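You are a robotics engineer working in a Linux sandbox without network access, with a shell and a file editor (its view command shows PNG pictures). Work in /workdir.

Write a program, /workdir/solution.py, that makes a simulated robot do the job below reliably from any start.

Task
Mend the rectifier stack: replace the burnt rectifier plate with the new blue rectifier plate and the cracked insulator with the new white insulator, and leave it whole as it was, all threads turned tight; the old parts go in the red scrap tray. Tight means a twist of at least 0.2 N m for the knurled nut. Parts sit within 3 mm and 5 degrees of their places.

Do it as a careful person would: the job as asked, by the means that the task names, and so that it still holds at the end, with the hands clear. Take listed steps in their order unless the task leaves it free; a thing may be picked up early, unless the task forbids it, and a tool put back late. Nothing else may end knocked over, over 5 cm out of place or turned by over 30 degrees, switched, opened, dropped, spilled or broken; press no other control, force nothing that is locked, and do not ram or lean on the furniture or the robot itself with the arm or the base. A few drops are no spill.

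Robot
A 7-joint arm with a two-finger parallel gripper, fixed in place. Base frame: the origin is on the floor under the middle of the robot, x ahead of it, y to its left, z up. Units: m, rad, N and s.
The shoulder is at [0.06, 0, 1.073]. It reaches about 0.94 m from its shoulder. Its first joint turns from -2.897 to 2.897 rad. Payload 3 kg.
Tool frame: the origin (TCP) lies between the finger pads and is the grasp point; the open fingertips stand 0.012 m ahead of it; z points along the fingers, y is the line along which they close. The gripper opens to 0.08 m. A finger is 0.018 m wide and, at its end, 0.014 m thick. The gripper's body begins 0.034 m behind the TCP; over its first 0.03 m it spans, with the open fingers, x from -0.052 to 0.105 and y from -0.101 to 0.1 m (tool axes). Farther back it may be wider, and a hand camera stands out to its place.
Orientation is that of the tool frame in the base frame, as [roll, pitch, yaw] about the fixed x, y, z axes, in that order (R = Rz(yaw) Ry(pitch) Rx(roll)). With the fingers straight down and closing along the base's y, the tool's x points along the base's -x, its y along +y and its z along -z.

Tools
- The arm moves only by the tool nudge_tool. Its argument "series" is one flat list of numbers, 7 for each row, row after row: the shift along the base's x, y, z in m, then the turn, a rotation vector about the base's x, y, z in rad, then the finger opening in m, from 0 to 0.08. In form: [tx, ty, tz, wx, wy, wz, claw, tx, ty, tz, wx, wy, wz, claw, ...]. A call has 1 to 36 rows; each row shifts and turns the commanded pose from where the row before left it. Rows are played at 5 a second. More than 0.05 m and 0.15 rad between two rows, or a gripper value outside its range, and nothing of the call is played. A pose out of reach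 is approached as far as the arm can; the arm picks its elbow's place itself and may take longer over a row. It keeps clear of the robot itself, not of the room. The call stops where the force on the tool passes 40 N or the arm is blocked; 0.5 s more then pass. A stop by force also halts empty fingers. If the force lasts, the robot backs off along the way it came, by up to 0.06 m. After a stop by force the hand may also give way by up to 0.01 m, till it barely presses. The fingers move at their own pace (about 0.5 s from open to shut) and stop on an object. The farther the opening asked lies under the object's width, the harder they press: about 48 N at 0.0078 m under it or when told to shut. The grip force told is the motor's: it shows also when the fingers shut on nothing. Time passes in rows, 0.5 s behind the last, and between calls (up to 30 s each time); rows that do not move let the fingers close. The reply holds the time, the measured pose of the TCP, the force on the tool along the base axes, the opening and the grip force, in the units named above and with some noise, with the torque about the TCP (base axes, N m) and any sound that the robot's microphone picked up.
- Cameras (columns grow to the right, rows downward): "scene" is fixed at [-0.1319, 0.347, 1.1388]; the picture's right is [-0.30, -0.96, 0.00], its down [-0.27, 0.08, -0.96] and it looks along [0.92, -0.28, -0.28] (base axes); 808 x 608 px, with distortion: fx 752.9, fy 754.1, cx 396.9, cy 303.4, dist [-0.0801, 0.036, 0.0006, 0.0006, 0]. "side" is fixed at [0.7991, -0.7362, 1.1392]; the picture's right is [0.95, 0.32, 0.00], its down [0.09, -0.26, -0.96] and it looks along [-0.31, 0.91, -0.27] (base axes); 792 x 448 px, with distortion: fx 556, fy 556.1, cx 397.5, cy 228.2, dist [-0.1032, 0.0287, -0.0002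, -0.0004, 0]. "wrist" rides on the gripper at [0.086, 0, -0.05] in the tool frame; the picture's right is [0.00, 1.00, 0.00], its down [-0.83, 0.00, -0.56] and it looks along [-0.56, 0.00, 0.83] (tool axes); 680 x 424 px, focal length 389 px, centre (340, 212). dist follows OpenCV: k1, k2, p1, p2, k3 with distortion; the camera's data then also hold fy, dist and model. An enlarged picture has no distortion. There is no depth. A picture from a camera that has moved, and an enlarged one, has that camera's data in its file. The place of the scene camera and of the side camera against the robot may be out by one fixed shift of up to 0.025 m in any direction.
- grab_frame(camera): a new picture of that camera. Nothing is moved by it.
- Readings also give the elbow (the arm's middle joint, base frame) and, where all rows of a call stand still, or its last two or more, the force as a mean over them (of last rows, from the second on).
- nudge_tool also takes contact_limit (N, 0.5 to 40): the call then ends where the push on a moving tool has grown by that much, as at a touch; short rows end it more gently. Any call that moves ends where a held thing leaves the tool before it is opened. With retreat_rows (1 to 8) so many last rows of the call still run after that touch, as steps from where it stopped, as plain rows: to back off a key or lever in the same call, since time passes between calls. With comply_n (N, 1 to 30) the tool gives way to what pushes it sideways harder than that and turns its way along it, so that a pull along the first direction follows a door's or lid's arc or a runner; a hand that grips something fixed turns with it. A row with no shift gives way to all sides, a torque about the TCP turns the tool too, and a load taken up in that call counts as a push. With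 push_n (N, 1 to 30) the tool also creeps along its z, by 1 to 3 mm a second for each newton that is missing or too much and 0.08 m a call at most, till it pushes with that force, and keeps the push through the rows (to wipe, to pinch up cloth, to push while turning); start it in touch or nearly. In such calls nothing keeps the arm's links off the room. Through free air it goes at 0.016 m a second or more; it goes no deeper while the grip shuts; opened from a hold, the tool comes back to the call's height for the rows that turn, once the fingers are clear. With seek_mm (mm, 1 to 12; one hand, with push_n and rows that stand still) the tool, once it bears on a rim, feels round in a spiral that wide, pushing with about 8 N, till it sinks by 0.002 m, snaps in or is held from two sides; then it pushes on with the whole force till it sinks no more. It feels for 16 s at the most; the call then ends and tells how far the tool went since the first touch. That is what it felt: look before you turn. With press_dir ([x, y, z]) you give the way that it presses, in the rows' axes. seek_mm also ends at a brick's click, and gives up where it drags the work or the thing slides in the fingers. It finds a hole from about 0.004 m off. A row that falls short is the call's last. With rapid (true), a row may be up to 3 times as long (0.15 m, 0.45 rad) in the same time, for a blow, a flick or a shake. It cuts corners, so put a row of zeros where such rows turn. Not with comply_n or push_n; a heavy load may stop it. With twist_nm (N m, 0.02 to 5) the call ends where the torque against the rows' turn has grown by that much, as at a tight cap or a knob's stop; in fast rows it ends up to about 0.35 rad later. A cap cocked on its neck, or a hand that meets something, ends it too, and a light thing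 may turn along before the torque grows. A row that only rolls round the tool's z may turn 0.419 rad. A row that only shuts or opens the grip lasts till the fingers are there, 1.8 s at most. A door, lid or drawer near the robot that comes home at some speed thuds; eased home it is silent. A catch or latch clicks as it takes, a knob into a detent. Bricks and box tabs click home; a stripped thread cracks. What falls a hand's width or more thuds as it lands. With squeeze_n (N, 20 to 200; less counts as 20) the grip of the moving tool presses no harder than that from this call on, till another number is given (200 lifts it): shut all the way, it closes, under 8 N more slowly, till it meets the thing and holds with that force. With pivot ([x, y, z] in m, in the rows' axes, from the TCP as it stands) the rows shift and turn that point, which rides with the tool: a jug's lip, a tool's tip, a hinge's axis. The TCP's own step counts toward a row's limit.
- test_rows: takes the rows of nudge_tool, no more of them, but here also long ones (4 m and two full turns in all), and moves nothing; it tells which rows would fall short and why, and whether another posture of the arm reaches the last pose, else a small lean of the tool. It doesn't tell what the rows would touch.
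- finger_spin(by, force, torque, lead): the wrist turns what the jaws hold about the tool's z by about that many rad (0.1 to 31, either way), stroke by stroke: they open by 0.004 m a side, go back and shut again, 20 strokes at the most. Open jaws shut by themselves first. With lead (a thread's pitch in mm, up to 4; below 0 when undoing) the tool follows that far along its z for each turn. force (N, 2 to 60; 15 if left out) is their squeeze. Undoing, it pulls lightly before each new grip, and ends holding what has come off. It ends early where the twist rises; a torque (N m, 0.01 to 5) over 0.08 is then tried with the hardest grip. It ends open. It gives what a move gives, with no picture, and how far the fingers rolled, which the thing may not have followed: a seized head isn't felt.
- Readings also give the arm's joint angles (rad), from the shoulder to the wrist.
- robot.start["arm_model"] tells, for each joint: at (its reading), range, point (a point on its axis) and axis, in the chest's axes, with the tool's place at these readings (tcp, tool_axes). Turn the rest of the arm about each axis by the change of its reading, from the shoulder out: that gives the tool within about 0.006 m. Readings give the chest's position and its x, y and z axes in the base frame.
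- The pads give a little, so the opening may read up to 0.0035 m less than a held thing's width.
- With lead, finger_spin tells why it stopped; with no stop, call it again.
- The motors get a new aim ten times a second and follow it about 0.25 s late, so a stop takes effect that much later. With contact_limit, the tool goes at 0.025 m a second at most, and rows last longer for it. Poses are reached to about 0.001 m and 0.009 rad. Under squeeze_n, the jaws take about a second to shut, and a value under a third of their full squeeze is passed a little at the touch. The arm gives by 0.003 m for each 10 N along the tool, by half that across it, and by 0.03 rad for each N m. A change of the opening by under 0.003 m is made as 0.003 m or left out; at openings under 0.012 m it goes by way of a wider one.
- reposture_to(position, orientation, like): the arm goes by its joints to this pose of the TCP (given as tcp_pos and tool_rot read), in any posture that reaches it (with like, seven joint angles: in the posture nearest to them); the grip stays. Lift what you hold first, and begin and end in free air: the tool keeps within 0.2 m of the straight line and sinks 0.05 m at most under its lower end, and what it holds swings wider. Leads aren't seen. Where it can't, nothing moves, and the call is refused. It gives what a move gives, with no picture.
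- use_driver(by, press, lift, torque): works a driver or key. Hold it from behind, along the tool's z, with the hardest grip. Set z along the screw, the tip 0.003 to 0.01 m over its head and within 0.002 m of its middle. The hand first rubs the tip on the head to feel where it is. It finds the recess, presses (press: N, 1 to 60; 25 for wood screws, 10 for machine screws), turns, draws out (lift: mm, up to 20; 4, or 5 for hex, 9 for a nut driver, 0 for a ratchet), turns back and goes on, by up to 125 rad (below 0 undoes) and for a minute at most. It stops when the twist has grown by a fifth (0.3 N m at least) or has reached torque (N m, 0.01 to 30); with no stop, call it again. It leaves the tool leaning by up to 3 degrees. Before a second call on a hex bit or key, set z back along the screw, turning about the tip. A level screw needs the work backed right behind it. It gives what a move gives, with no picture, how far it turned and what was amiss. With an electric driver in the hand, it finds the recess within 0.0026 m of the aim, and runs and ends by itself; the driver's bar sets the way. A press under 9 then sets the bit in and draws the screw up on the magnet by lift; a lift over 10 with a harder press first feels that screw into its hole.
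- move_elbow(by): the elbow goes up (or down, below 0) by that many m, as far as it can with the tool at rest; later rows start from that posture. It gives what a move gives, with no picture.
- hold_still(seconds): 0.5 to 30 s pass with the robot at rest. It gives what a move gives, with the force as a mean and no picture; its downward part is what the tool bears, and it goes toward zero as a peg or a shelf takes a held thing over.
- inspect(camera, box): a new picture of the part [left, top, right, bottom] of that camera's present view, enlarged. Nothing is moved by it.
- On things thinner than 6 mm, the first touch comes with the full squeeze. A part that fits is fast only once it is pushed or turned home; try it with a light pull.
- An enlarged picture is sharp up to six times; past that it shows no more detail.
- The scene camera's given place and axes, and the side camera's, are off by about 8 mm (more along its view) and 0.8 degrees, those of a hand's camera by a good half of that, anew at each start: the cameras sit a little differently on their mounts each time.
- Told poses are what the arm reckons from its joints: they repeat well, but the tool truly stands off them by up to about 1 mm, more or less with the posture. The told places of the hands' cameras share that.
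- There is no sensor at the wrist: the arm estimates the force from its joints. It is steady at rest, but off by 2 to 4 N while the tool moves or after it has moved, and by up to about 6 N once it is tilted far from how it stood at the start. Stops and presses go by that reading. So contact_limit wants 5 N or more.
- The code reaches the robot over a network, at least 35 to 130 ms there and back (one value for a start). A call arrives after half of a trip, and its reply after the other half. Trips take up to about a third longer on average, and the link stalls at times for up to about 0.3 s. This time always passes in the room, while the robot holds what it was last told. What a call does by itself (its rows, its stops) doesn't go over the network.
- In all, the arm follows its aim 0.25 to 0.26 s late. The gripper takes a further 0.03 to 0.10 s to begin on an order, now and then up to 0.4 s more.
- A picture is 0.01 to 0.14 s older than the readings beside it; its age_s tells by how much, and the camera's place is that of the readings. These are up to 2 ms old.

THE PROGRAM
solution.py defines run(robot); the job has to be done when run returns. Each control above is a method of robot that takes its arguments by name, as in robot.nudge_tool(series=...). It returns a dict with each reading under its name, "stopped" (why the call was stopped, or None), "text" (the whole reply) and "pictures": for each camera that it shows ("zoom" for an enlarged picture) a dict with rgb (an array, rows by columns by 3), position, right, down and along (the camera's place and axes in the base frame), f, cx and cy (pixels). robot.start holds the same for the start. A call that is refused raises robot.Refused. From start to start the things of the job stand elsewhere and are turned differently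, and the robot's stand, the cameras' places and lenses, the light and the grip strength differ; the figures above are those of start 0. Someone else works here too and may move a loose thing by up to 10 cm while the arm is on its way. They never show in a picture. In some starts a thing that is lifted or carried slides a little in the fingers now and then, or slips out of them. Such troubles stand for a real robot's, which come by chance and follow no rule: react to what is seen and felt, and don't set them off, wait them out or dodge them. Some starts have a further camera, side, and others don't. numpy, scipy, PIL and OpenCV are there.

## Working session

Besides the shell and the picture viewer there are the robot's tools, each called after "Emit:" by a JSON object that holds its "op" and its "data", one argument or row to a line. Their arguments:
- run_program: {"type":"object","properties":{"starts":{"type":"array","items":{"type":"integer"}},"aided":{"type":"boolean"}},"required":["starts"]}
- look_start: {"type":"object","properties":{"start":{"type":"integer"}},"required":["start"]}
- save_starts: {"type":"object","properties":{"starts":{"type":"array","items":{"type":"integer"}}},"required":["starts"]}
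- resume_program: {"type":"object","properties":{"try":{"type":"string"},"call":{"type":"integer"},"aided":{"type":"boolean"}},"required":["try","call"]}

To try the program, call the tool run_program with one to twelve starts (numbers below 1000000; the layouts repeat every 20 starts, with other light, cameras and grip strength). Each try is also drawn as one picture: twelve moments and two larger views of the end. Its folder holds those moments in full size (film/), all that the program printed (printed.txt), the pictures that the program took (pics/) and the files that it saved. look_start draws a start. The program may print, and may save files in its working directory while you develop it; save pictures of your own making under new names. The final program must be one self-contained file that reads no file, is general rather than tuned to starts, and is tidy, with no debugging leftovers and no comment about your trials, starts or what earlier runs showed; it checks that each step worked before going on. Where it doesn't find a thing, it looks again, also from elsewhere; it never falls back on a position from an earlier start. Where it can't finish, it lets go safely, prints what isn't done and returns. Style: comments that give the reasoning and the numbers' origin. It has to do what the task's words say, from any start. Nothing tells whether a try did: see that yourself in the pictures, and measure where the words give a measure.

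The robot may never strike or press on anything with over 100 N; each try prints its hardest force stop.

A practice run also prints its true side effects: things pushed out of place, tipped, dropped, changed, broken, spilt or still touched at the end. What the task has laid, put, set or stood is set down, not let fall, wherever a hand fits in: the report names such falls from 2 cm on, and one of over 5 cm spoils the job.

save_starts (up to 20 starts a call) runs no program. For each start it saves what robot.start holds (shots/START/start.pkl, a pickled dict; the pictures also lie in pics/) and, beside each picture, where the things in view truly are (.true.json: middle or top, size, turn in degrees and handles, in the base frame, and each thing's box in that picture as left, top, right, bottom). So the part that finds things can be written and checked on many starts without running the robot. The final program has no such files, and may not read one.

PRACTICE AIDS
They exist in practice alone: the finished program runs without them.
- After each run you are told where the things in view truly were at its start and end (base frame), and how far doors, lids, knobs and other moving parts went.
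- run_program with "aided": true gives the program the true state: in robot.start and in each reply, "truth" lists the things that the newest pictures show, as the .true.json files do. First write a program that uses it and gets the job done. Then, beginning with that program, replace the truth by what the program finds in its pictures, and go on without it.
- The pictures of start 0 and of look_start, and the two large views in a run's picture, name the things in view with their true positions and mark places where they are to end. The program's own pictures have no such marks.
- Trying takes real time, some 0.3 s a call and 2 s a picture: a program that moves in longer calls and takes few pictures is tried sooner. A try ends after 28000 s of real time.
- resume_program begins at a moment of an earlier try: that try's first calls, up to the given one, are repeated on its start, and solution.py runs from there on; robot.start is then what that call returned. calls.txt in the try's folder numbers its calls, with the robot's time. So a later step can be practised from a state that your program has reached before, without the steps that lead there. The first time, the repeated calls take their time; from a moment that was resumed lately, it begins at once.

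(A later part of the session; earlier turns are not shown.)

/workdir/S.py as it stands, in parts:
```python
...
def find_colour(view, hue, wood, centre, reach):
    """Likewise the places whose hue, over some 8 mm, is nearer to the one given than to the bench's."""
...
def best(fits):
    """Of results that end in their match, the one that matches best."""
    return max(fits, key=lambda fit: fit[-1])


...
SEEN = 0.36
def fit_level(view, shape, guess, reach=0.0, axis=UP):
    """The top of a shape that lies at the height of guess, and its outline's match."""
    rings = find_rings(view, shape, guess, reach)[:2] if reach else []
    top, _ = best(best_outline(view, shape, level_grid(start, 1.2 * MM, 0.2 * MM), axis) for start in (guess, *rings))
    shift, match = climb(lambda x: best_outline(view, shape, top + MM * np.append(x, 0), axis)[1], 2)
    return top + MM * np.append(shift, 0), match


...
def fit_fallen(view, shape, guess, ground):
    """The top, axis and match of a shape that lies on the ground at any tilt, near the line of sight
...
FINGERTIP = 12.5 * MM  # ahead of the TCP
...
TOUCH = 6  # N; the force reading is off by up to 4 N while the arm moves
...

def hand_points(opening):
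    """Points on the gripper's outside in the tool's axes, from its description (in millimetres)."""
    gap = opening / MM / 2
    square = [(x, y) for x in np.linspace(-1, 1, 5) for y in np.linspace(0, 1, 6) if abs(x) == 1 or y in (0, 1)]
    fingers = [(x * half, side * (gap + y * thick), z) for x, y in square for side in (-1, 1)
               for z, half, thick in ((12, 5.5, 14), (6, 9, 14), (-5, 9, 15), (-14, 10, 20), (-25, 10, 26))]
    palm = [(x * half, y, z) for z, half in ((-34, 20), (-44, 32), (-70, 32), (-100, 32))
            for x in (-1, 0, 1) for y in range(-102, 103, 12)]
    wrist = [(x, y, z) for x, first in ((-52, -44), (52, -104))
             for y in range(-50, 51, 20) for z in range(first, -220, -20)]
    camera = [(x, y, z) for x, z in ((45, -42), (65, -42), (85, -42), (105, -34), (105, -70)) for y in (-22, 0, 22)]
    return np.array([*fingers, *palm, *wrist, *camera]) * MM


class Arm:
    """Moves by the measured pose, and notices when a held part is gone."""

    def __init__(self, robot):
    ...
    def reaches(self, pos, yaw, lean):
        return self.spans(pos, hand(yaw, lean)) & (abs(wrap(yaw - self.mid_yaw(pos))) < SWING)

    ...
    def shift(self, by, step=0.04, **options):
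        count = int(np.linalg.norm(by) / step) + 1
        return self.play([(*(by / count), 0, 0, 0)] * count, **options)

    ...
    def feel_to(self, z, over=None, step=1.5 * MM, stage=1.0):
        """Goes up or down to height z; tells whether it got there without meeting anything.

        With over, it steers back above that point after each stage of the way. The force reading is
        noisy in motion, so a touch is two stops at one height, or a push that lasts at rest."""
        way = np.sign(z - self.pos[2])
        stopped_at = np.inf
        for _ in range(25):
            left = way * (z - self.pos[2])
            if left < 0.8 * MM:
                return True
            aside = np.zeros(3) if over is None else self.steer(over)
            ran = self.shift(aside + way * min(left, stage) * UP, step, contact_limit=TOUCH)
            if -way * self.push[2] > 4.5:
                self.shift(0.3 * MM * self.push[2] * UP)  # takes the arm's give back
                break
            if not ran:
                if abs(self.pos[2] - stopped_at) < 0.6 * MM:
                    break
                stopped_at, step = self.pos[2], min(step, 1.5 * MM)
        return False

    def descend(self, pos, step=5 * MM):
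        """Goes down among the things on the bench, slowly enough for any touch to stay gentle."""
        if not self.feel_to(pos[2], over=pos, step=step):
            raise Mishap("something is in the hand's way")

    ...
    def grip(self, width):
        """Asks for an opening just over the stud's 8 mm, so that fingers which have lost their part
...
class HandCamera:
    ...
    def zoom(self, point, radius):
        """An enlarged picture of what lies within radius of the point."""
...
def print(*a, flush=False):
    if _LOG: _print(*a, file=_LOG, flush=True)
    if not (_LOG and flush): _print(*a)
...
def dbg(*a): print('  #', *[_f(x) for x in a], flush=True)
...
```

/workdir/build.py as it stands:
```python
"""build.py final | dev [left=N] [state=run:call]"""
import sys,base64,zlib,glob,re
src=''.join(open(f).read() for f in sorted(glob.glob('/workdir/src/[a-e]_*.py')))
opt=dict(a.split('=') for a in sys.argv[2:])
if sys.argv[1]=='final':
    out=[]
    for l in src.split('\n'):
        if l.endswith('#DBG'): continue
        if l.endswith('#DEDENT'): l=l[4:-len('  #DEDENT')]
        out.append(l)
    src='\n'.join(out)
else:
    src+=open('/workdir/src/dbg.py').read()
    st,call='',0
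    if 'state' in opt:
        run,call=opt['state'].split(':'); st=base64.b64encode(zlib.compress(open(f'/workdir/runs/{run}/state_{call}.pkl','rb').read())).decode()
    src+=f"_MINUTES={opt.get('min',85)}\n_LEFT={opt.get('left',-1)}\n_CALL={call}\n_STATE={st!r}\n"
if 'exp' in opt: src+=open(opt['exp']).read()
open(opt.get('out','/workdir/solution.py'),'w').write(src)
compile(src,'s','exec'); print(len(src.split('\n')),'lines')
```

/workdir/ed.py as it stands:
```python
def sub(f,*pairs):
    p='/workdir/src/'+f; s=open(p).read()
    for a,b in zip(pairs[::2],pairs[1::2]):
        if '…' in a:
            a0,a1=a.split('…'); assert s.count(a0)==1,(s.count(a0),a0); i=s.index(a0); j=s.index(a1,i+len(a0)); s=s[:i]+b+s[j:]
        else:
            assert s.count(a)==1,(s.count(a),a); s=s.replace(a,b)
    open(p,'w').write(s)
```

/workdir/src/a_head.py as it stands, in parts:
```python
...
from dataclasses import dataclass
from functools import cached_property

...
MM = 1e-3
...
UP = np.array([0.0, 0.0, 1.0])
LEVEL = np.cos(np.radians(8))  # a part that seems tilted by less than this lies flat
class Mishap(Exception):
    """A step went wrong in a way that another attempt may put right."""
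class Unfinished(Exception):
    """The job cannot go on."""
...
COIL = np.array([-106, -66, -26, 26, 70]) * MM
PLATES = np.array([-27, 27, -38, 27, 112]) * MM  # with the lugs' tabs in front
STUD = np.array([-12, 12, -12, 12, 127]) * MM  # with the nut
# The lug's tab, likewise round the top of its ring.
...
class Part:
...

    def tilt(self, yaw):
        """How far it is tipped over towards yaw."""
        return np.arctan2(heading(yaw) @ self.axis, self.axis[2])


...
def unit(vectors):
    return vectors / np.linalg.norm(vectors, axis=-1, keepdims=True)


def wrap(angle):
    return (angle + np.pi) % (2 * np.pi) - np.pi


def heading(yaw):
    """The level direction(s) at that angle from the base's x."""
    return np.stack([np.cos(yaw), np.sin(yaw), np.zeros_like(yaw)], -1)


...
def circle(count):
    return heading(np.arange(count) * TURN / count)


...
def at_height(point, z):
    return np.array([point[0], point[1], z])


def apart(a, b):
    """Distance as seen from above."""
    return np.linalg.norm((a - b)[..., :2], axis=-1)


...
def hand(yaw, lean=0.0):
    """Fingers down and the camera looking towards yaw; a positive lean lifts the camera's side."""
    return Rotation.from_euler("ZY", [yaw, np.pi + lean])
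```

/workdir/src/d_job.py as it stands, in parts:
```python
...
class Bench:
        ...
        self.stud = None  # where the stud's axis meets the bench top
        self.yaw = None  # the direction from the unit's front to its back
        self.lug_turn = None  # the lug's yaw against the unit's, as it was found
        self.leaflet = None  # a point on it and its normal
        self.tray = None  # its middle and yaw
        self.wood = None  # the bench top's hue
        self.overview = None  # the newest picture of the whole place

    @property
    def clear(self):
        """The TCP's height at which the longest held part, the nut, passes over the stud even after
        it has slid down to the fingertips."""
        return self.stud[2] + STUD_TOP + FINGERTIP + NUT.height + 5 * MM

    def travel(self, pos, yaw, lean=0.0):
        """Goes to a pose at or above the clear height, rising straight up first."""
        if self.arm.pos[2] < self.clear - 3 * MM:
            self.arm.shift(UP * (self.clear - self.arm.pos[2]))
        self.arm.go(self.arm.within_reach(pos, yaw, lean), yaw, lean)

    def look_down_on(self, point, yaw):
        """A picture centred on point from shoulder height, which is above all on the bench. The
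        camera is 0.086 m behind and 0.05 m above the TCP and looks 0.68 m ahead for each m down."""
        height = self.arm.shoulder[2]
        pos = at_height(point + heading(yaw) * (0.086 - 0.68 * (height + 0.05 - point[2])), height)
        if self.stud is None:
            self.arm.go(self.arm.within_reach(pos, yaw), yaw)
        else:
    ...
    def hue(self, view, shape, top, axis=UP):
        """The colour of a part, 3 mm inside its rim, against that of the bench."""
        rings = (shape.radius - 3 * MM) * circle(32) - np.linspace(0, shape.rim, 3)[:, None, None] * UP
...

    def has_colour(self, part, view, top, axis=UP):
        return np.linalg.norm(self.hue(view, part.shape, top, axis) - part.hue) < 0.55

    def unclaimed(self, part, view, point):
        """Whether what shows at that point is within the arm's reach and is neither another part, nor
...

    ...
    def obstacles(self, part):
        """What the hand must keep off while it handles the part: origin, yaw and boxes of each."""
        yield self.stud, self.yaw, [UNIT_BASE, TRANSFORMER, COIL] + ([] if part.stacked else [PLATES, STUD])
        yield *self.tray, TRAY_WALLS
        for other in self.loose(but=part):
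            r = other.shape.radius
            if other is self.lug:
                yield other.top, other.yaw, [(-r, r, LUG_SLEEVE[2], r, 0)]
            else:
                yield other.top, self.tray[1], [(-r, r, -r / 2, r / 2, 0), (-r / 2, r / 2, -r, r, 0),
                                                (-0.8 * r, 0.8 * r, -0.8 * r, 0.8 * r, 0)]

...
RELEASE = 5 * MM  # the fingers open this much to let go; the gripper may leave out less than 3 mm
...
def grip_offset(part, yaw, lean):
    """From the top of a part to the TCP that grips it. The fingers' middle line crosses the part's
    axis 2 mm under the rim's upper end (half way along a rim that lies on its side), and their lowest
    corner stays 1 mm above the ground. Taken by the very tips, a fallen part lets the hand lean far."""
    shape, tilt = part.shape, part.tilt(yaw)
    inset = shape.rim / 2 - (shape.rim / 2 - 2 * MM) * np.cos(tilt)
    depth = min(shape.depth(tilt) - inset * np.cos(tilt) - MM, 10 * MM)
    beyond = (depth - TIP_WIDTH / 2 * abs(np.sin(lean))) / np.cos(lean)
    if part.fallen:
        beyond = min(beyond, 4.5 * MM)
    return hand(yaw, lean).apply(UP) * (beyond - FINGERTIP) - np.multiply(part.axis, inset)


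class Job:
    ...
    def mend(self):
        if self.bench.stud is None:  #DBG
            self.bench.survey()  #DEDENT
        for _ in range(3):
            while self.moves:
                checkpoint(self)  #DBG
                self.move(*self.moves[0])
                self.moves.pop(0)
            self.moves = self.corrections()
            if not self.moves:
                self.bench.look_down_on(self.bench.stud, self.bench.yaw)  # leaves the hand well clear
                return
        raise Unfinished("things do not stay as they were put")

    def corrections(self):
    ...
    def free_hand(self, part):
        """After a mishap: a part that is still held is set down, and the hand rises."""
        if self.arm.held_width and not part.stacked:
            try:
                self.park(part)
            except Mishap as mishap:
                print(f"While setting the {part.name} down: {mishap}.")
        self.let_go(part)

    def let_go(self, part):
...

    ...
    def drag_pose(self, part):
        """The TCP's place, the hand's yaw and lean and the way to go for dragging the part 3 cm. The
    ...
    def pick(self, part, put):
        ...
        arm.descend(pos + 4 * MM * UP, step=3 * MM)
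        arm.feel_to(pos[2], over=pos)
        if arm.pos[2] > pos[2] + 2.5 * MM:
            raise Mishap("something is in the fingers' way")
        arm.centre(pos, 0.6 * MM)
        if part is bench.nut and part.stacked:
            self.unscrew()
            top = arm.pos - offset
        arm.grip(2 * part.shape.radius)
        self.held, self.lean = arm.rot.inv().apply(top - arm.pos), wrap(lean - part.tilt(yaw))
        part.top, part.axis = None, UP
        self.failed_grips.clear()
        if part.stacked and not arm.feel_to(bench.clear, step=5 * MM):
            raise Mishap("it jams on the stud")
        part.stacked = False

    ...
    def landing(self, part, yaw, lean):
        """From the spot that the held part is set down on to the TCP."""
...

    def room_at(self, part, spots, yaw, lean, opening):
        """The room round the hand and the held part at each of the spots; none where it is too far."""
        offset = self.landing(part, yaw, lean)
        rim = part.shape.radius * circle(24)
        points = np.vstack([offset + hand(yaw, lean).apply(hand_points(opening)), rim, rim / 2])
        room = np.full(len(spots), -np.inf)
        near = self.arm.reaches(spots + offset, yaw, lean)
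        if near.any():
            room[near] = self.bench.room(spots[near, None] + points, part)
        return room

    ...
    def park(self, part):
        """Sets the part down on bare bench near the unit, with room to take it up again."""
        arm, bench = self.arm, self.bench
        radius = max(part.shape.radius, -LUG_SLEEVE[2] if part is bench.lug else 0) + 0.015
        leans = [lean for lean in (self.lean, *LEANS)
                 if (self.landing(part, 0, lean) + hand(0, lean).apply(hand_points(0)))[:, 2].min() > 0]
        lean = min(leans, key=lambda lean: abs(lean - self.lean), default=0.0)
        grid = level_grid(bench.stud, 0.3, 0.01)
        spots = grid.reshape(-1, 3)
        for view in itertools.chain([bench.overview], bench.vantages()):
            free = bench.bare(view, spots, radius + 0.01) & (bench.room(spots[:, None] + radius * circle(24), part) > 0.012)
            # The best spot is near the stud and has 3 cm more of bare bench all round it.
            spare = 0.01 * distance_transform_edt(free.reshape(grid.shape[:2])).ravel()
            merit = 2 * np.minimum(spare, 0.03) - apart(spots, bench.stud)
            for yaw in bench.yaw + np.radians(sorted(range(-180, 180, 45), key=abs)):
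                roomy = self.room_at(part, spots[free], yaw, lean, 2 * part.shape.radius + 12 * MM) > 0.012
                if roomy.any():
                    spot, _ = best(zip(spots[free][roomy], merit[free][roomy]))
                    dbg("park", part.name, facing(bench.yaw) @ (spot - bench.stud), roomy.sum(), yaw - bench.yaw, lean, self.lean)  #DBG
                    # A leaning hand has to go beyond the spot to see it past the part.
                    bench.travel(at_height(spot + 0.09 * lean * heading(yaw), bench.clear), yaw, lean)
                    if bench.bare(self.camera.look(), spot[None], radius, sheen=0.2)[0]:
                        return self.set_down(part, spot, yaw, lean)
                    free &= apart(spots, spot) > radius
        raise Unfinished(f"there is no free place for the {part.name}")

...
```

```bash
cd /workdir && python t27.py 018 all | grep "^lug" | cut -c1-110 | head -60; sed -n 425,452p src_017/d_job.py
```

```text
lug FAIL 161 0.22 469 (7 -72 13)23  612 there is no free place 
lug FAIL 164 0.37 470 (20 -10 98)174  486 the stack is no longer 
lug FAIL 166 0.34 489 (89 -32 9)68 (74 -36 9)90 D 529 the hand cannot get at 
lug FAIL 167 0.33 602 (77 95 4)180  611 the hand cannot get at 
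lug FAIL 169 0.48 279 (-133 -158 9)90 (-161 -165 9)90 (-191 -172 9)90 (-219 -176 9)90 DDDDDDDD 465 the  was no
lug FAIL 171 0.35 411 (19 81 4)180  430 the hand cannot get at 
lug FAIL 175 0.17 335  DDDDDDDDDDD 483 the  could not be put i
lug FAIL 179 0.39 451 (32 71 15)92 DDD 583 the hand cannot get at 
lug ok 160 0.26 318 (-28 -52 18)38 (-192 -173 4)0 (-79 -147 4)0 S 
lug ok 160 0.42 224 (-47 -92 4)0 (-65 -92 9)90 (-39 -105 9)90 (-60 -93 4)180 SDD 
lug ok 161 0.22 287 (20 -104 4)0 (-17 -208 4)0 (30 -134 4)0 S 
lug ok 161 0.3 383 (-33 -64 4)180 (-20 -75 4)180 (-187 -24 4)180 (29 -133 4)180 LDS 
lug ok 165 0.27 263 (18 -82 4)0 (47 -82 4)0 (56 -84 4)0 (-76 -151 4)0 DS 
lug ok 165 0.4 467 (-54 -100 4)180 (-133 -151 4)180 H 
lug ok 165 0.44 371 (-77 -83 4)0 (-140 -183 4)180 (-70 -133 4)180 S 
lug ok 166 0.32 376 (82 -186 4)0 (-198 -98 4)0 S 
lug ok 166 0.32 414 (-30 -52 24)180 (-28 -72 4)180 (-48 -80 4)180 (-69 -86 4)180 DDD 
lug ok 166 0.35 223 (35 -88 4)0 (-206 -35 4)0 LDSDDD 
lug ok 166 0.5 317 (-106 -129 4)0 (85 -200 4)0 S 
lug ok 167 0.37 535 (67 15 4)180 (92 17 4)180 (113 37 4)180 (149 3 4)180 DD 
lug ok 167 0.47 463 (94 -34 9)90 (80 -15 9)90 (89 -24 4)180 (150 24 4)180 DD 
        millimetres of room round the hand, of which 12 are plenty."""
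        if abs(part.axis[2]) < LEVEL:  # the fingers close along its level diameter, or turn it that way
            yaws = [(np.arctan2(part.axis[1], part.axis[0]) + side + turn, 30 * abs(turn))
                    for side in (0, np.pi) for turn in np.linspace(-0.6, 0.6, 9)]
        elif part is self.bench.lug:  # further round, they would meet its tab
            yaws = [(part.yaw + turn, abs(turn)) for turn in np.linspace(-0.55, 0.55, 23)]
        else:
            yaws = [(self.bench.yaw + turn, abs(turn)) for turn in np.linspace(-np.pi, np.pi, 49)]
        options = []
        for spare, lean in itertools.product((12, 5), [wanted_lean] if part.stacked else LEANS):
            opening = 2 * part.shape.radius + spare * MM
            points = hand_points(opening)
            for yaw, cost in yaws:
                pos = top + grip_offset(part, yaw, lean)
                room = self.bench.room(pos + hand(yaw, lean).apply(points), part) / MM
                if room > -3 and self.arm.reaches(pos, yaw, lean):  # places are known to about 3 mm
                    level = wrap(lean - part.tilt(yaw))
                    cost += 12 * abs(level - wanted_lean)
                    cost += 60 * abs(level - np.clip(level, LEANS[0], LEANS[-1]))  # it cannot be set down level
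                    cost += 40 * sum(abs(wrap(yaw - y)) + abs(lean - tried) < 0.5 for y, tried in self.failed_grips)
                    cost += 100 * (room < 2)  # the last resort, as the fingers may touch something
                    options.append((yaw, lean, opening, min(room, 12) + spare - cost))
        if not options:
            raise Unfinished(f"the hand cannot get at the {part.name}")
        dbg("grip pose", part.name, wrap(best(options)[0] - self.bench.yaw), best(options)[1:])  #DBG
        return best(options)[:3]

    def pick(self, part, put):
```

```bash
cd /workdir && cp -r src src_018 && cat > e1.py <<'EOF'
from ed import sub
sub('a_head.py',
'PLATES = np.array([-27, 27, -38, 27, 112]) * MM  # with the lugs\' tabs in front\n',
'PLATES = np.array([-27, 27, -27, 27, 112]) * MM\nTABS = np.array([-8, 8, -38, 0, 101]) * MM\n',
'''    def tilt(self, yaw):
''','''    @property
    def hub_up(self):
        """Whether it is a plate that lies on its face, too thin to be taken by the rim."""
        return self.axis[2] < -0.9 and self.shape.rim < 3 * MM

    @property
    def width(self):
        """Between the fingers."""
        return 2 * (self.shape.hub if self.hub_up else self.shape.radius)

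    def tilt(self, yaw):
''')
sub('c_arm.py',
'def hand_points(opening):…class Arm:','''@cache
def hand_points(opening):
    """Points on the gripper's outside in the tool's axes, from its description and from pictures
    of it (in millimetres)."""
    gap = opening / MM / 2
    square = [(x, y) for x in np.linspace(-1, 1, 5) for y in np.linspace(0, 1, 6) if abs(x) == 1 or y in (0, 1)]
    fingers = [(x * half, side * (gap + y * thick), z) for x, y in square for side in (-1, 1)
               for z, half, thick in ((12, 5.5, 14), (6, 9, 14), (-5, 9, 15), (-14, 10, 20), (-25, 10, 26))]
    palm = [(x * half, y, z) for z, half in ((-34, 20), (-48, 26), (-70, 29), (-100, 32))
            for x in (-1, 0, 1) for y in range(-102, 103, 12)]
    flange = [(x, y, z) for x, y, _ in 52 * circle(16) for z in range(-104, -220, -20)]
    camera = [(x, y, z) for y in (-22, 0, 22) for x, z in ((50, -66), (67, -56), (87, -42), (97, -51), (107, -61),
                                                           (-38, -42), (-53, -42), (-53, -62), (-53, -82))]
    return np.array([*fingers, *palm, *flange, *camera]) * MM


''',
'    def spans(self, pos, rot):…    def reaches(','''    def wrist(self, pos, rot):
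        """The sixth joint's place. By the arm's model it lies 0.207 m behind the TCP and 0.088 m
        beside the tool's axis, on the shoulder's side."""
        axis = rot.apply(UP)
        return pos - 0.207 * axis + 0.088 * unit(np.cross(axis, np.cross(self.shoulder - pos, axis)))

    def body(self, pos, yaw, lean, opening):
        """Points on the hand and under the wrist, which is 0.13 m thick, for each of the TCP's places."""
        rot, pos = hand(yaw, lean), pos[..., None, :]
        under = 0.065 * unit(np.vstack([circle(12), circle(12) - UP, -UP]))
        return np.concatenate([pos + rot.apply(hand_points(opening)), self.wrist(pos, rot) + under], -2)

    def spans(self, pos, rot):
        """Whether the arm is long enough. Its wrist gets 0.719 m from the shoulder; 7 mm are kept spare."""
        return np.linalg.norm(self.wrist(pos, rot) - self.shoulder, axis=-1) < 0.712

''',
'''                break
            if not ran:
''','''                break
            if way < 0 and "leant on" in self.reading["text"]:  # with the forearm, which the tool does not feel
                break
            if not ran:
''')
sub('a_head.py','from functools import cached_property','from functools import cache, cached_property')
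sub('d_job.py',
'[PLATES, STUD])','[PLATES, TABS, STUD])',
'        fits = [(top, UP, match)] if match > SEEN else []…        if fits:\n','''
        def plausible(top, axis):
            return self.has_colour(part, view, top, axis) and self.unclaimed(part, view, top)

        fits = [(top, UP, match)] if match > SEEN and plausible(top, UP) else []
        if may_have_fallen and not (fits and match > 0.58):  # an upturned nut matches by up to 0.53
            patch = [*find_colour(view, part.hue, self.wood, guess, 0.04), guess][0]
            top, axis, match = fit_fallen(view, shape, patch, ground)
            dbg("fallen", top, axis, match, self.hue(view, part.shape, top, axis))  #DBG
            if axis[2] < LEVEL and match > 0.45 and plausible(top, axis):  # among so many poses, chance gives 0.4
                fits.append((top, axis, match))
''',
'# Beyond the first of these leans…RELEASE =','''# Beyond the first of these the camera would meet the bench, and beyond the second the wrist.
LOW_LEAN, HIGH_LEAN = -0.55, 0.84
LEANS = np.arange(-7, 8) / 7 * HIGH_LEAN
''',
'''    depth = min(shape.depth(tilt) - inset * np.cos(tilt) - MM, 10 * MM)
''','''    depth = min(shape.depth(tilt) - inset * np.cos(tilt) - MM, 10 * MM)
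    if part.hub_up:  # then the hub stands for the rim, and the disc for the ground
        inset, depth = shape.height - 2 * MM, shape.height - shape.rim - 3 * MM
''',
'        if part is self.bench.lug:  # further round…        elif abs(part.axis[2]) < LEVEL:','''        if part is self.bench.lug:  # further round, or where it stands on edge, the fingers would meet its tab
            yaws = [(part.yaw + turn, abs(turn)) for turn in np.linspace(-0.55, 0.55, 23) if not part.on_edge]
''',
'            opening = 2 * part.shape.radius + spare * MM…        dbg("grip pose"','''            opening = part.width + spare * MM
            for yaw, cost in yaws:
                pos = top + grip_offset(part, yaw, lean)
                room = self.bench.room(self.arm.body(pos, yaw, lean, opening), part) / MM
                if room > -3 and self.arm.reaches(pos, yaw, lean):  # places are known to about 3 mm
                    level = wrap(lean - part.tilt(yaw))
                    cost += 12 * abs(level - wanted_lean)
                    cost += 60 * abs(level - np.clip(level, LOW_LEAN, HIGH_LEAN))  # it cannot be set down level
                    cost += 40 * sum(abs(wrap(yaw - y)) + abs(lean - tried) < 0.5 for y, tried in self.failed_grips)
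                    cost += 100 * (room < 1)  # the last resort, as the fingers may touch something
                    options.append((yaw, lean, opening, min(room, 12) + spare - cost))
''',
'    def drag_pose(self, part):…    def pick(','''    def topple(self, part):
        """Tips over a part that stands on edge, towards the side with more room. The shut fingers
        stroke along its axis, 3 mm under its crest, from 15 mm before its middle to just past it."""
        arm, bench, radius = self.arm, self.bench, part.shape.radius
        crest = part.middle + (radius - 3 * MM + FINGERTIP) * UP
        options = []
        for way, yaw in itertools.product(np.arctan2(part.axis[1], part.axis[0]) + np.array([0, np.pi]), repeat=2):
            stroke = crest + np.outer([-15 * MM, 2 * MM], heading(way))
            if arm.reaches(stroke, yaw, 0.0).all() and bench.room(arm.body(stroke, yaw, 0.0, 0.0), part).min() > 0:
                options.append((*stroke, yaw, bench.room(part.middle + radius * (heading(way) + circle(12)), part)))
        if not options:
            raise Unfinished(f"the hand cannot get at the {part.name}")
        start, end, yaw, _ = best(options)
        arm.claw = 0.0
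        bench.travel(at_height(start, bench.clear), yaw)
        arm.descend(start + 4 * MM * UP)
        arm.feel_to(start[2], over=start)
        arm.shift(end - start, 2 * MM, contact_limit=2 * TOUCH)
        arm.shift(0.02 * UP)

''',
'        if not part.stacked and (pose is None or…        if pose is None:','''        if pose is None and part.on_edge:
            self.topple(part)
            raise Mishap("it had to be tipped over first")
''',
'            top, match = fit_level(self.camera.zoom(top, 0.045), part.shape, top, 4 * MM, part.axis)…        pos = top + offset\n','''            seen, match = fit_level(self.camera.zoom(top, 0.045), part.shape, top, 4 * MM, part.axis)
            dbg("last look", part.name, seen, (seen - top) * 1e3, match)  #DBG
            if match > SEEN and apart(seen, top) < 4 * MM:
                top = seen
            elif len(self.failed_grips) == 1:  # if it shows from above again and not from here, it is only hidden
                raise Mishap("it does not show where it was")
''',
'arm.grip(2 * part.shape.radius)','arm.grip(part.width)',
'''        offset = self.landing(part, yaw, lean)
        rim = part.shape.radius * circle(24)…        return room
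''','''        places = spots + self.landing(part, yaw, lean)
        foot = np.vstack([share * part.shape.radius * circle(24) for share in (0.5, 1)])
        room = np.full(len(spots), -np.inf)
        near = self.arm.reaches(places, yaw, lean)
        if near.any():
            points = np.hstack([self.arm.body(places[near], yaw, lean, opening), spots[near, None] + foot])
            room[near] = self.bench.room(points, part)
''',
'''        leans = [lean for lean in (self.lean, *LEANS)
''','''        leans = [lean for lean in (self.lean, *np.linspace(-HIGH_LEAN, HIGH_LEAN))
''',
'''                 if (self.landing(part, 0, lean) + hand(0, lean).apply(hand_points(0)))[:, 2].min() > 0]
''','''                 if abs(lean) <= HIGH_LEAN
                 and (self.landing(part, 0, lean) + hand(0, lean).apply(hand_points(0)))[:, 2].min() > 0]
''',
'''            merit = 2 * np.minimum(spare, 0.03) - apart(spots, bench.stud)
''','''            merit = 2 * np.minimum(spare, 0.03) - apart(spots, bench.stud)
            free &= arm.spans(spots, hand(0))
''',
'''                    # A leaning hand has to go beyond the spot to see it past the part.
                    bench.travel(at_height(spot + 0.09 * lean * heading(yaw), bench.clear), yaw, lean)
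''','''                    bench.travel(at_height(spot, bench.clear), yaw)
''',
'''        if self.arm.held_width and not part.stacked:
            try:…    def let_go(''','''        for _ in range(3):
            if self.arm.held_width and not part.stacked:
                try:
                    self.park(part)
                except Mishap as mishap:
                    print(f"While setting the {part.name} down: {mishap}.")
        if self.arm.held_width and not part.stacked:
            raise Unfinished(f"the {part.name} could not be set down")
        self.let_go(part)

''')
sub('a_head.py','''    @property
    def middle(self):''','''    @property
    def on_edge(self):
        return abs(self.axis[2]) < 0.7

    @property
    def middle(self):''')
EOF
python e1.py && python --version && python build.py dev out=S.py && cat t14.py
```

```text
Python 3.13.15
1600 lines
from S import *
import S as M, pickle, json, glob, time
M.dbg=lambda *a:None
class R: pass
def setup(s):
    r=R(); r.start=pickle.load(open(f'shots/{s}/start.pkl','rb')); j=Job(r); b=j.bench; T=[]
    for k in (s,s+20,s+40):
      for f in glob.glob(f'shots/{k}/pics/*.true.json'):
        d=json.load(open(f)); T+=d['things'] if isinstance(d,dict) else d
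    g=lambda n,f=lambda t:1:[t for t in T if t['name']==n and f(t)][0]
    n=g('knurled nut'); b.stud=at_height(n['centre'],.74); b.yaw=np.radians(n['yaw']+90); t=g('scrap'); b.tray=at_height(t['top'],.74),np.radians(t['yaw']+90)
    nn=np.array([0,-.866,.5])@facing(b.yaw); b.leaflet=b.stud-.069*nn,nn
    b.new_plate.top=at_height(g('blue rectifier plate',lambda t:t['centre'][2]<.75)['centre'],.749); b.white.top=at_height(g('white insulator')['centre'],.748)
    return j,b
if __name__=='__main__':
  for s in range(20):
    j,b=setup(s); o='%2d'%s; t0=time.time()
    for p in (b.cracked,b.burnt):
        y,j.lean,_=j.grip_pose(p,b.stud+p.seat*UP,0. if p is b.cracked else DEEP_LEAN)
        j.held=hand(y,j.lean).inv().apply(-grip_offset(p,y,j.lean)); p.stacked=False
        spot,yaw,lean=j.tray_place(p); room=j.room_at(p,spot[None],yaw,lean,2*p.shape.radius+RELEASE)[0]; p.top=spot+p.shape.height*UP
        o+=' | l%.1f room %.0f at %s y%.1f'%(lean,room*1e3,np.round(facing(b.yaw)@(spot-b.tray[0])*1e3),wrap(yaw-b.yaw))
    for p in (b.new_plate,b.white):
        y,l,_=j.grip_pose(p,p.top,0.); o+=' | y%.1f l%.1f'%(wrap(y-b.yaw),l); p.top=None
    print(o,'%.0fs'%(time.time()-t0))
```

```bash
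cd /workdir && time python t14.py
```

```text
 0 | l0.0 room 12 at [ -0. -50.   4.] y0.0 | l0.5 room 10 at [-0. 20.  4.] y1.8 | y0.0 l0.0 | y-0.1 l0.0 11s
 1 | l0.0 room 10 at [ -5. -50.   4.] y0.0 | l0.5 room 10 at [ 0. 20.  4.] y1.8 | y0.0 l0.0 | y-0.4 l0.0 4s
 2 | l0.0 room 12 at [ -0. -50.   4.] y0.0 | l0.6 room 10 at [-0. 20.  4.] y-1.8 | y0.0 l0.0 | y0.0 l0.0 7s
 3 | l0.0 room 12 at [ -0. -50.   4.] y0.0 | l0.6 room 11 at [-0. 20.  4.] y-1.8 | y0.0 l0.0 | y0.0 l0.0 13s
 4 | l0.0 room 12 at [ -0. -50.   4.] y0.0 | l0.5 room 10 at [-0. 20.  4.] y1.8 | y0.0 l0.0 | y-0.9 l-0.1 11s
 5 | l0.0 room 12 at [ -0. -50.   4.] y0.0 | l0.5 room 10 at [ 0. 20.  4.] y1.8 | y0.0 l0.0 | y0.0 l0.0 9s
 6 | l-0.2 room 12 at [ -0. -50.   4.] y0.0 | l0.5 room 7 at [10.  5.  4.] y2.1 | y0.0 l0.0 | y0.0 l0.0 3s
 7 | l0.0 room 7 at [45. -7.  4.] y1.0 | l0.4 room 10 at [-25.  -9.   4.] y-0.5 | y0.3 l0.0 | y1.3 l0.2 14s
 8 | l0.0 room 12 at [ -0. -50.   4.] y0.0 | l0.5 room 10 at [-0. 20.  4.] y1.8 | y0.0 l0.0 | y-0.7 l0.0 11s
 9 | l0.0 room 12 at [ -0. -50.   4.] y0.0 | l0.5 room 10 at [-0. 20.  4.] y1.8 | y0.0 l0.0 | y2.2 l0.6 8s
10 | l0.0 room 12 at [ -0. -50.   4.] y0.0 | l0.5 room 10 at [-0. 20.  4.] y1.8 | y0.0 l0.0 | y0.0 l-0.1 10s
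11 | l0.0 room 12 at [ -0. -50.   4.] y0.0 | l0.6 room 10 at [-0. 20.  4.] y-1.8 | y0.0 l0.0 | y0.0 l0.0 7s
12 | l0.0 room 12 at [ -0. -50.   4.] y0.0 | l0.6 room 10 at [-0. 20.  4.] y-1.8 | y0.0 l0.0 | y-0.1 l0.0 6s
13 | l0.0 room 10 at [ -5. -50.   4.] y0.0 | l0.5 room 10 at [ 0. 20.  4.] y1.8 | y0.7 l0.1 | y0.0 l-0.2 2s
14 | l0.0 room 12 at [ -0. -50.   4.] y0.0 | l0.5 room 10 at [-0. 20.  4.] y1.8 | y-0.5 l0.0 | y0.0 l0.0 5s
15 | l0.0 room 12 at [ -0. -50.   4.] y0.0 | l0.5 room 10 at [-0. 20.  4.] y1.8 | y-0.4 l0.0 | y0.0 l0.0 5s
16 | l0.0 room 12 at [ -0. -50.   4.] y0.0 | l0.6 room 11 at [-0. 20.  4.] y-1.8 | y0.0 l0.0 | y0.0 l0.0 6s
17 | l0.0 room 12 at [ -0. -50.   4.] y0.0 | l0.6 room 10 at [-0. 20.  4.] y-1.8 | y0.0 l0.0 | y0.0 l0.0 6s
18 | l0.0 room 12 at [ -0. -50.   4.] y0.0 | l0.5 room 10 at [-0. 20.  4.] y1.8 | y0.0 l0.0 | y0.0 l0.0 4s
19 | l0.0 room 12 at [ -0. -50.   4.] y0.0 | l0.5 room 10 at [-0. 20.  4.] y1.8 | y0.0 l0.0 | y0.0 l0.0 3s
real	2m27.104s
user	2m6.683s
sys	0m18.983s
```

```bash
cd /workdir && cat > e2.py <<'EOF'
from ed import sub
sub('d_job.py',
'''                    cost += 12 * abs(level - wanted_lean)
''','''                    cost += 12 * abs(level - wanted_lean) + 4 * (abs(level - wanted_lean) > 0.01)
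''',
'''        options = []
        for turn, lean in itertools.product(np.radians(range(-180, 180, 15)), LEANS[abs(LEANS - self.lean) < 0.7]):
''','''        leans = np.unique(np.clip(self.lean + 0.2 * np.arange(-3, 4), LOW_LEAN, HIGH_LEAN))
        options = []
        for turn, lean in itertools.product(np.radians(range(-180, 180, 15)), leans):
''')
EOF
python e2.py && python build.py dev out=S.py && sed -i "s/y,j.lean,_=j.grip_pose(p,b.stud+p.seat\*UP,0. if p is b.cracked else DEEP_LEAN)/y,j.lean,op=j.grip_pose(p,b.stud+p.seat*UP,0. if p is b.cracked else DEEP_LEAN); o+=' G%.1f,%.0f'%(wrap(y-b.yaw),1e3*b.room(j.arm.body(b.stud+p.seat*UP+grip_offset(p,y,j.lean),y,j.lean,op),p))/" t14.py && time python t14.py
```

```text
1601 lines
 0 G0.0,102 | l0.0 room 12 at [ -0. -50.   4.] y0.0 G0.0,19 | l0.4 room 10 at [-5. 20.  4.] y1.8 | y0.0 l0.0 | y-0.1 l0.0 8s
 1 G0.0,102 | l0.0 room 10 at [ -5. -50.   4.] y0.0 G0.8,26 | l0.4 room 10 at [-5. 20.  4.] y1.8 | y0.0 l0.0 | y-0.4 l0.0 4s
 2 G0.0,102 | l0.0 room 12 at [ -0. -50.   4.] y0.0 G0.0,19 | l0.6 room 10 at [-0. 20.  4.] y-1.8 | y0.0 l0.0 | y0.0 l0.0 8s
 3 G0.0,102 | l0.0 room 12 at [ -0. -50.   4.] y0.0 G0.0,19 | l0.6 room 11 at [-0. 20.  4.] y-1.8 | y0.0 l0.0 | y0.0 l0.0 10s
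 4 G0.0,102 | l0.0 room 12 at [ -0. -50.   4.] y0.0 G0.5,21 | l0.4 room 10 at [-5. 20.  4.] y1.8 | y0.0 l0.0 | y-0.4 l0.0 7s
 5 G0.0,102 | l0.0 room 12 at [ -0. -50.   4.] y0.0 G0.0,19 | l0.4 room 10 at [-5. 20.  4.] y1.8 | y0.0 l0.0 | y0.0 l0.0 6s
 6 G0.0,102 | l-0.2 room 12 at [ -0. -50.   4.] y0.0 G1.2,24 | l0.6 room 10 at [10.  5. 14.] y1.8 | y0.0 l0.0 | y0.0 l0.0 2s
 7 G0.0,102 | l0.0 room 7 at [45. -7.  4.] y1.0 G0.0,19 | l0.2 room 10 at [-20.   6.   4.] y0.3 | y0.3 l0.0 | y1.3 l0.2 6s
 8 G0.0,102 | l0.0 room 12 at [ -0. -50.   4.] y0.0 G0.0,19 | l0.4 room 10 at [-5. 20.  4.] y1.8 | y0.0 l0.0 | y-0.7 l0.0 4s
 9 G0.0,102 | l0.0 room 12 at [ -0. -50.   4.] y0.0 G0.4,19 | l0.4 room 10 at [-5. 20.  4.] y1.8 | y0.0 l0.0 | y2.2 l0.6 4s
10 G0.0,102 | l0.0 room 12 at [ -0. -50.   4.] y0.0 G0.1,18 | l0.4 room 10 at [-10.  20.   4.] y-1.8 | y0.0 l0.0 | y0.1 l0.0 7s
11 G0.0,102 | l0.0 room 12 at [ -0. -50.   4.] y0.0 G0.0,19 | l0.6 room 10 at [-0. 20.  4.] y-1.8 | y0.0 l0.0 | y0.0 l0.0 9s
12 G0.0,102 | l0.0 room 12 at [ -0. -50.   4.] y0.0 G0.0,19 | l0.6 room 10 at [-0. 20.  4.] y-1.8 | y0.0 l0.0 | y-0.1 l0.0 7s
13 G0.0,102 | l0.0 room 10 at [ -5. -50.   4.] y0.0 G0.8,26 | l0.4 room 10 at [-5. 20.  4.] y1.8 | y0.7 l0.0 | y0.5 l0.0 3s
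14 G0.0,102 | l0.0 room 12 at [ -0. -50.   4.] y0.0 G0.0,19 | l0.4 room 10 at [-5. 20.  4.] y1.8 | y-0.5 l0.0 | y0.0 l0.0 7s
15 G0.0,102 | l0.0 room 12 at [ -0. -50.   4.] y0.0 G0.0,19 | l0.4 room 10 at [-5. 20.  4.] y1.8 | y-0.4 l0.0 | y0.0 l0.0 7s
16 G0.0,102 | l0.0 room 12 at [ -0. -50.   4.] y0.0 G0.0,19 | l0.6 room 11 at [-0. 20.  4.] y-1.8 | y0.0 l0.0 | y0.0 l0.0 8s
17 G0.0,102 | l0.0 room 12 at [ -0. -50.   4.] y0.0 G0.0,19 | l0.6 room 9 at [-0. 20.  4.] y-1.8 | y0.0 l0.0 | y0.0 l0.0 8s
18 G0.0,102 | l0.0 room 12 at [ -0. -50.   4.] y0.0 G0.9,25 | l0.4 room 10 at [-5. 20.  4.] y1.8 | y0.0 l0.0 | y0.0 l0.0 5s
19 G0.0,102 | l0.0 room 12 at [ -0. -50.   4.] y0.0 G0.8,26 | l0.4 room 10 at [-5. 20.  4.] y1.8 | y0.0 l0.0 | y0.0 l0.0 4s
real	2m4.531s
user	1m48.652s
sys	0m14.782s
```

```bash
cd /workdir && grep -h "BREAK" runs/*/log.txt | cut -c1-220 | head; grep -l "BREAK" runs/*/log.txt; ls runs | tail -30 | tr '\n' ' '; tail -42 runs/017_*141/log.txt | cut -c1-330 | grep -v "^  # \(tray\|confirm\|stack\)" | head -40
```

```text
016_start130 016_start131 016_start132 016_start134 016_start135 016_start137 017_start131 017_start140 017_start142 017_start145 017_start148 017_start149 017_start150 017_start152 017_start153 017_start156 017_start157 017_start158 018_start160 018_start161 018_start163 018_start164 018_start165 018_start166 018_start167 018_start169 018_start171 018_start174 018_start175 018_start179 tail: cannot open 'runs/017_*141/log.txt' for reading: No such file or directory
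```

```bash
cd /workdir && grep -n "by=\|TRUE" runs/017_start142/log.txt | tail -14 | cut -c1-420; python build.py final && cp solution.py final_a.py && python build.py dev exp=x4.py min=40
```

```text
64:>37 t96/214 1r d(0.0 0.0 0.0) w0.00 by=-12.6 -> (674.8 158.1 867.5) r(0.009 -0.005 0.789) F(1 -0 -0.4) T-0.08 g38.2/0 fingers rolled: -12.566 | strokes: 5
65:>38 t157/368 1r d(0.0 0.0 0.0) w0.00 by=-12.6 -> (675.1 158.2 869.3) r(0.001 0.005 0.791) F(1 -3 -0.5) T-0.10 g38.2/0 fingers rolled: -12.566 | strokes: 5
66:>39 t220/523 1r d(0.0 0.0 0.0) w0.00 by=-12.6 -> (674.9 157.8 871.3) r(-0.011 0.004 0.792) F(1 0 0.0) T-0.03 g38.2/0 fingers rolled: -12.566 | strokes: 5
67:>40 t238/571 1r d(0.0 0.0 0.0) w0.00 by=-12.6 -> (674.8 158.5 877.1) r(-0.012 0.007 0.964) F(2 -1 -0.5) T0.00 g24.2/42 fingers rolled: -3.316 | strokes: 2 | stopped: it has come off its thread and is still held
633:>455 t910/1266 1r d(0.0 0.0 0.0) w0.00 by=12.6 -> (674.9 156.9 868.6) r(-0.007 -0.019 -2.365) F(1 1 0.5) T0.01 g38.0/0 fingers rolled: 12.566 | strokes: 6
635:  # TRUE [[red terminal lug [0.6660 0.1480 0.8390] -135.00 0] [knurled nut [0.6750 0.1580 0.8630] -52.00 0]]
636:>457 t961/1396 1r d(0.0 0.0 0.0) w0.00 by=12.6 -> (674.7 156.4 867.4) r(-0.013 -0.025 -2.372) F(1 -0 1.2) T0.11 g37.7/0 fingers rolled: 12.566 | strokes: 6
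638:  # TRUE [[red terminal lug [0.6660 0.1480 0.8400] -135.00 0] [knurled nut [0.6750 0.1570 0.8610] -57.00 0]]
639:>459 t1021/1584 1r d(0.0 0.0 0.0) w0.00 by=12.6 -> (674.9 156.6 867.3) r(-0.009 -0.033 -2.346) F(0 -1 -0.2) T0.02 g37.0/0 fingers rolled: 12.217 | strokes: 7 | stopped: the twist at the wrist rose to the torque asked for
641:  # TRUE [[red terminal lug [0.6660 0.1480 0.8400] -135.00 0] [knurled nut [0.6750 0.1570 0.8590] -63.00 0]]
642:>461 t1033/1632 1r d(0.0 0.0 0.0) w0.00 by=2.1 -> (674.8 156.5 867.3) r(-0.006 -0.033 -2.437) F(1 0 1.7) T0.13 g36.1/0 fingers rolled: 0.035 | strokes: 2 | stopped: the twist at the wrist rose to the torque asked for
644:  # TRUE [[red terminal lug [0.6660 0.1480 0.8400] -135.00 0] [knurled nut [0.6750 0.1570 0.8590] -68.00 0]]
1495 lines
1615 lines
```

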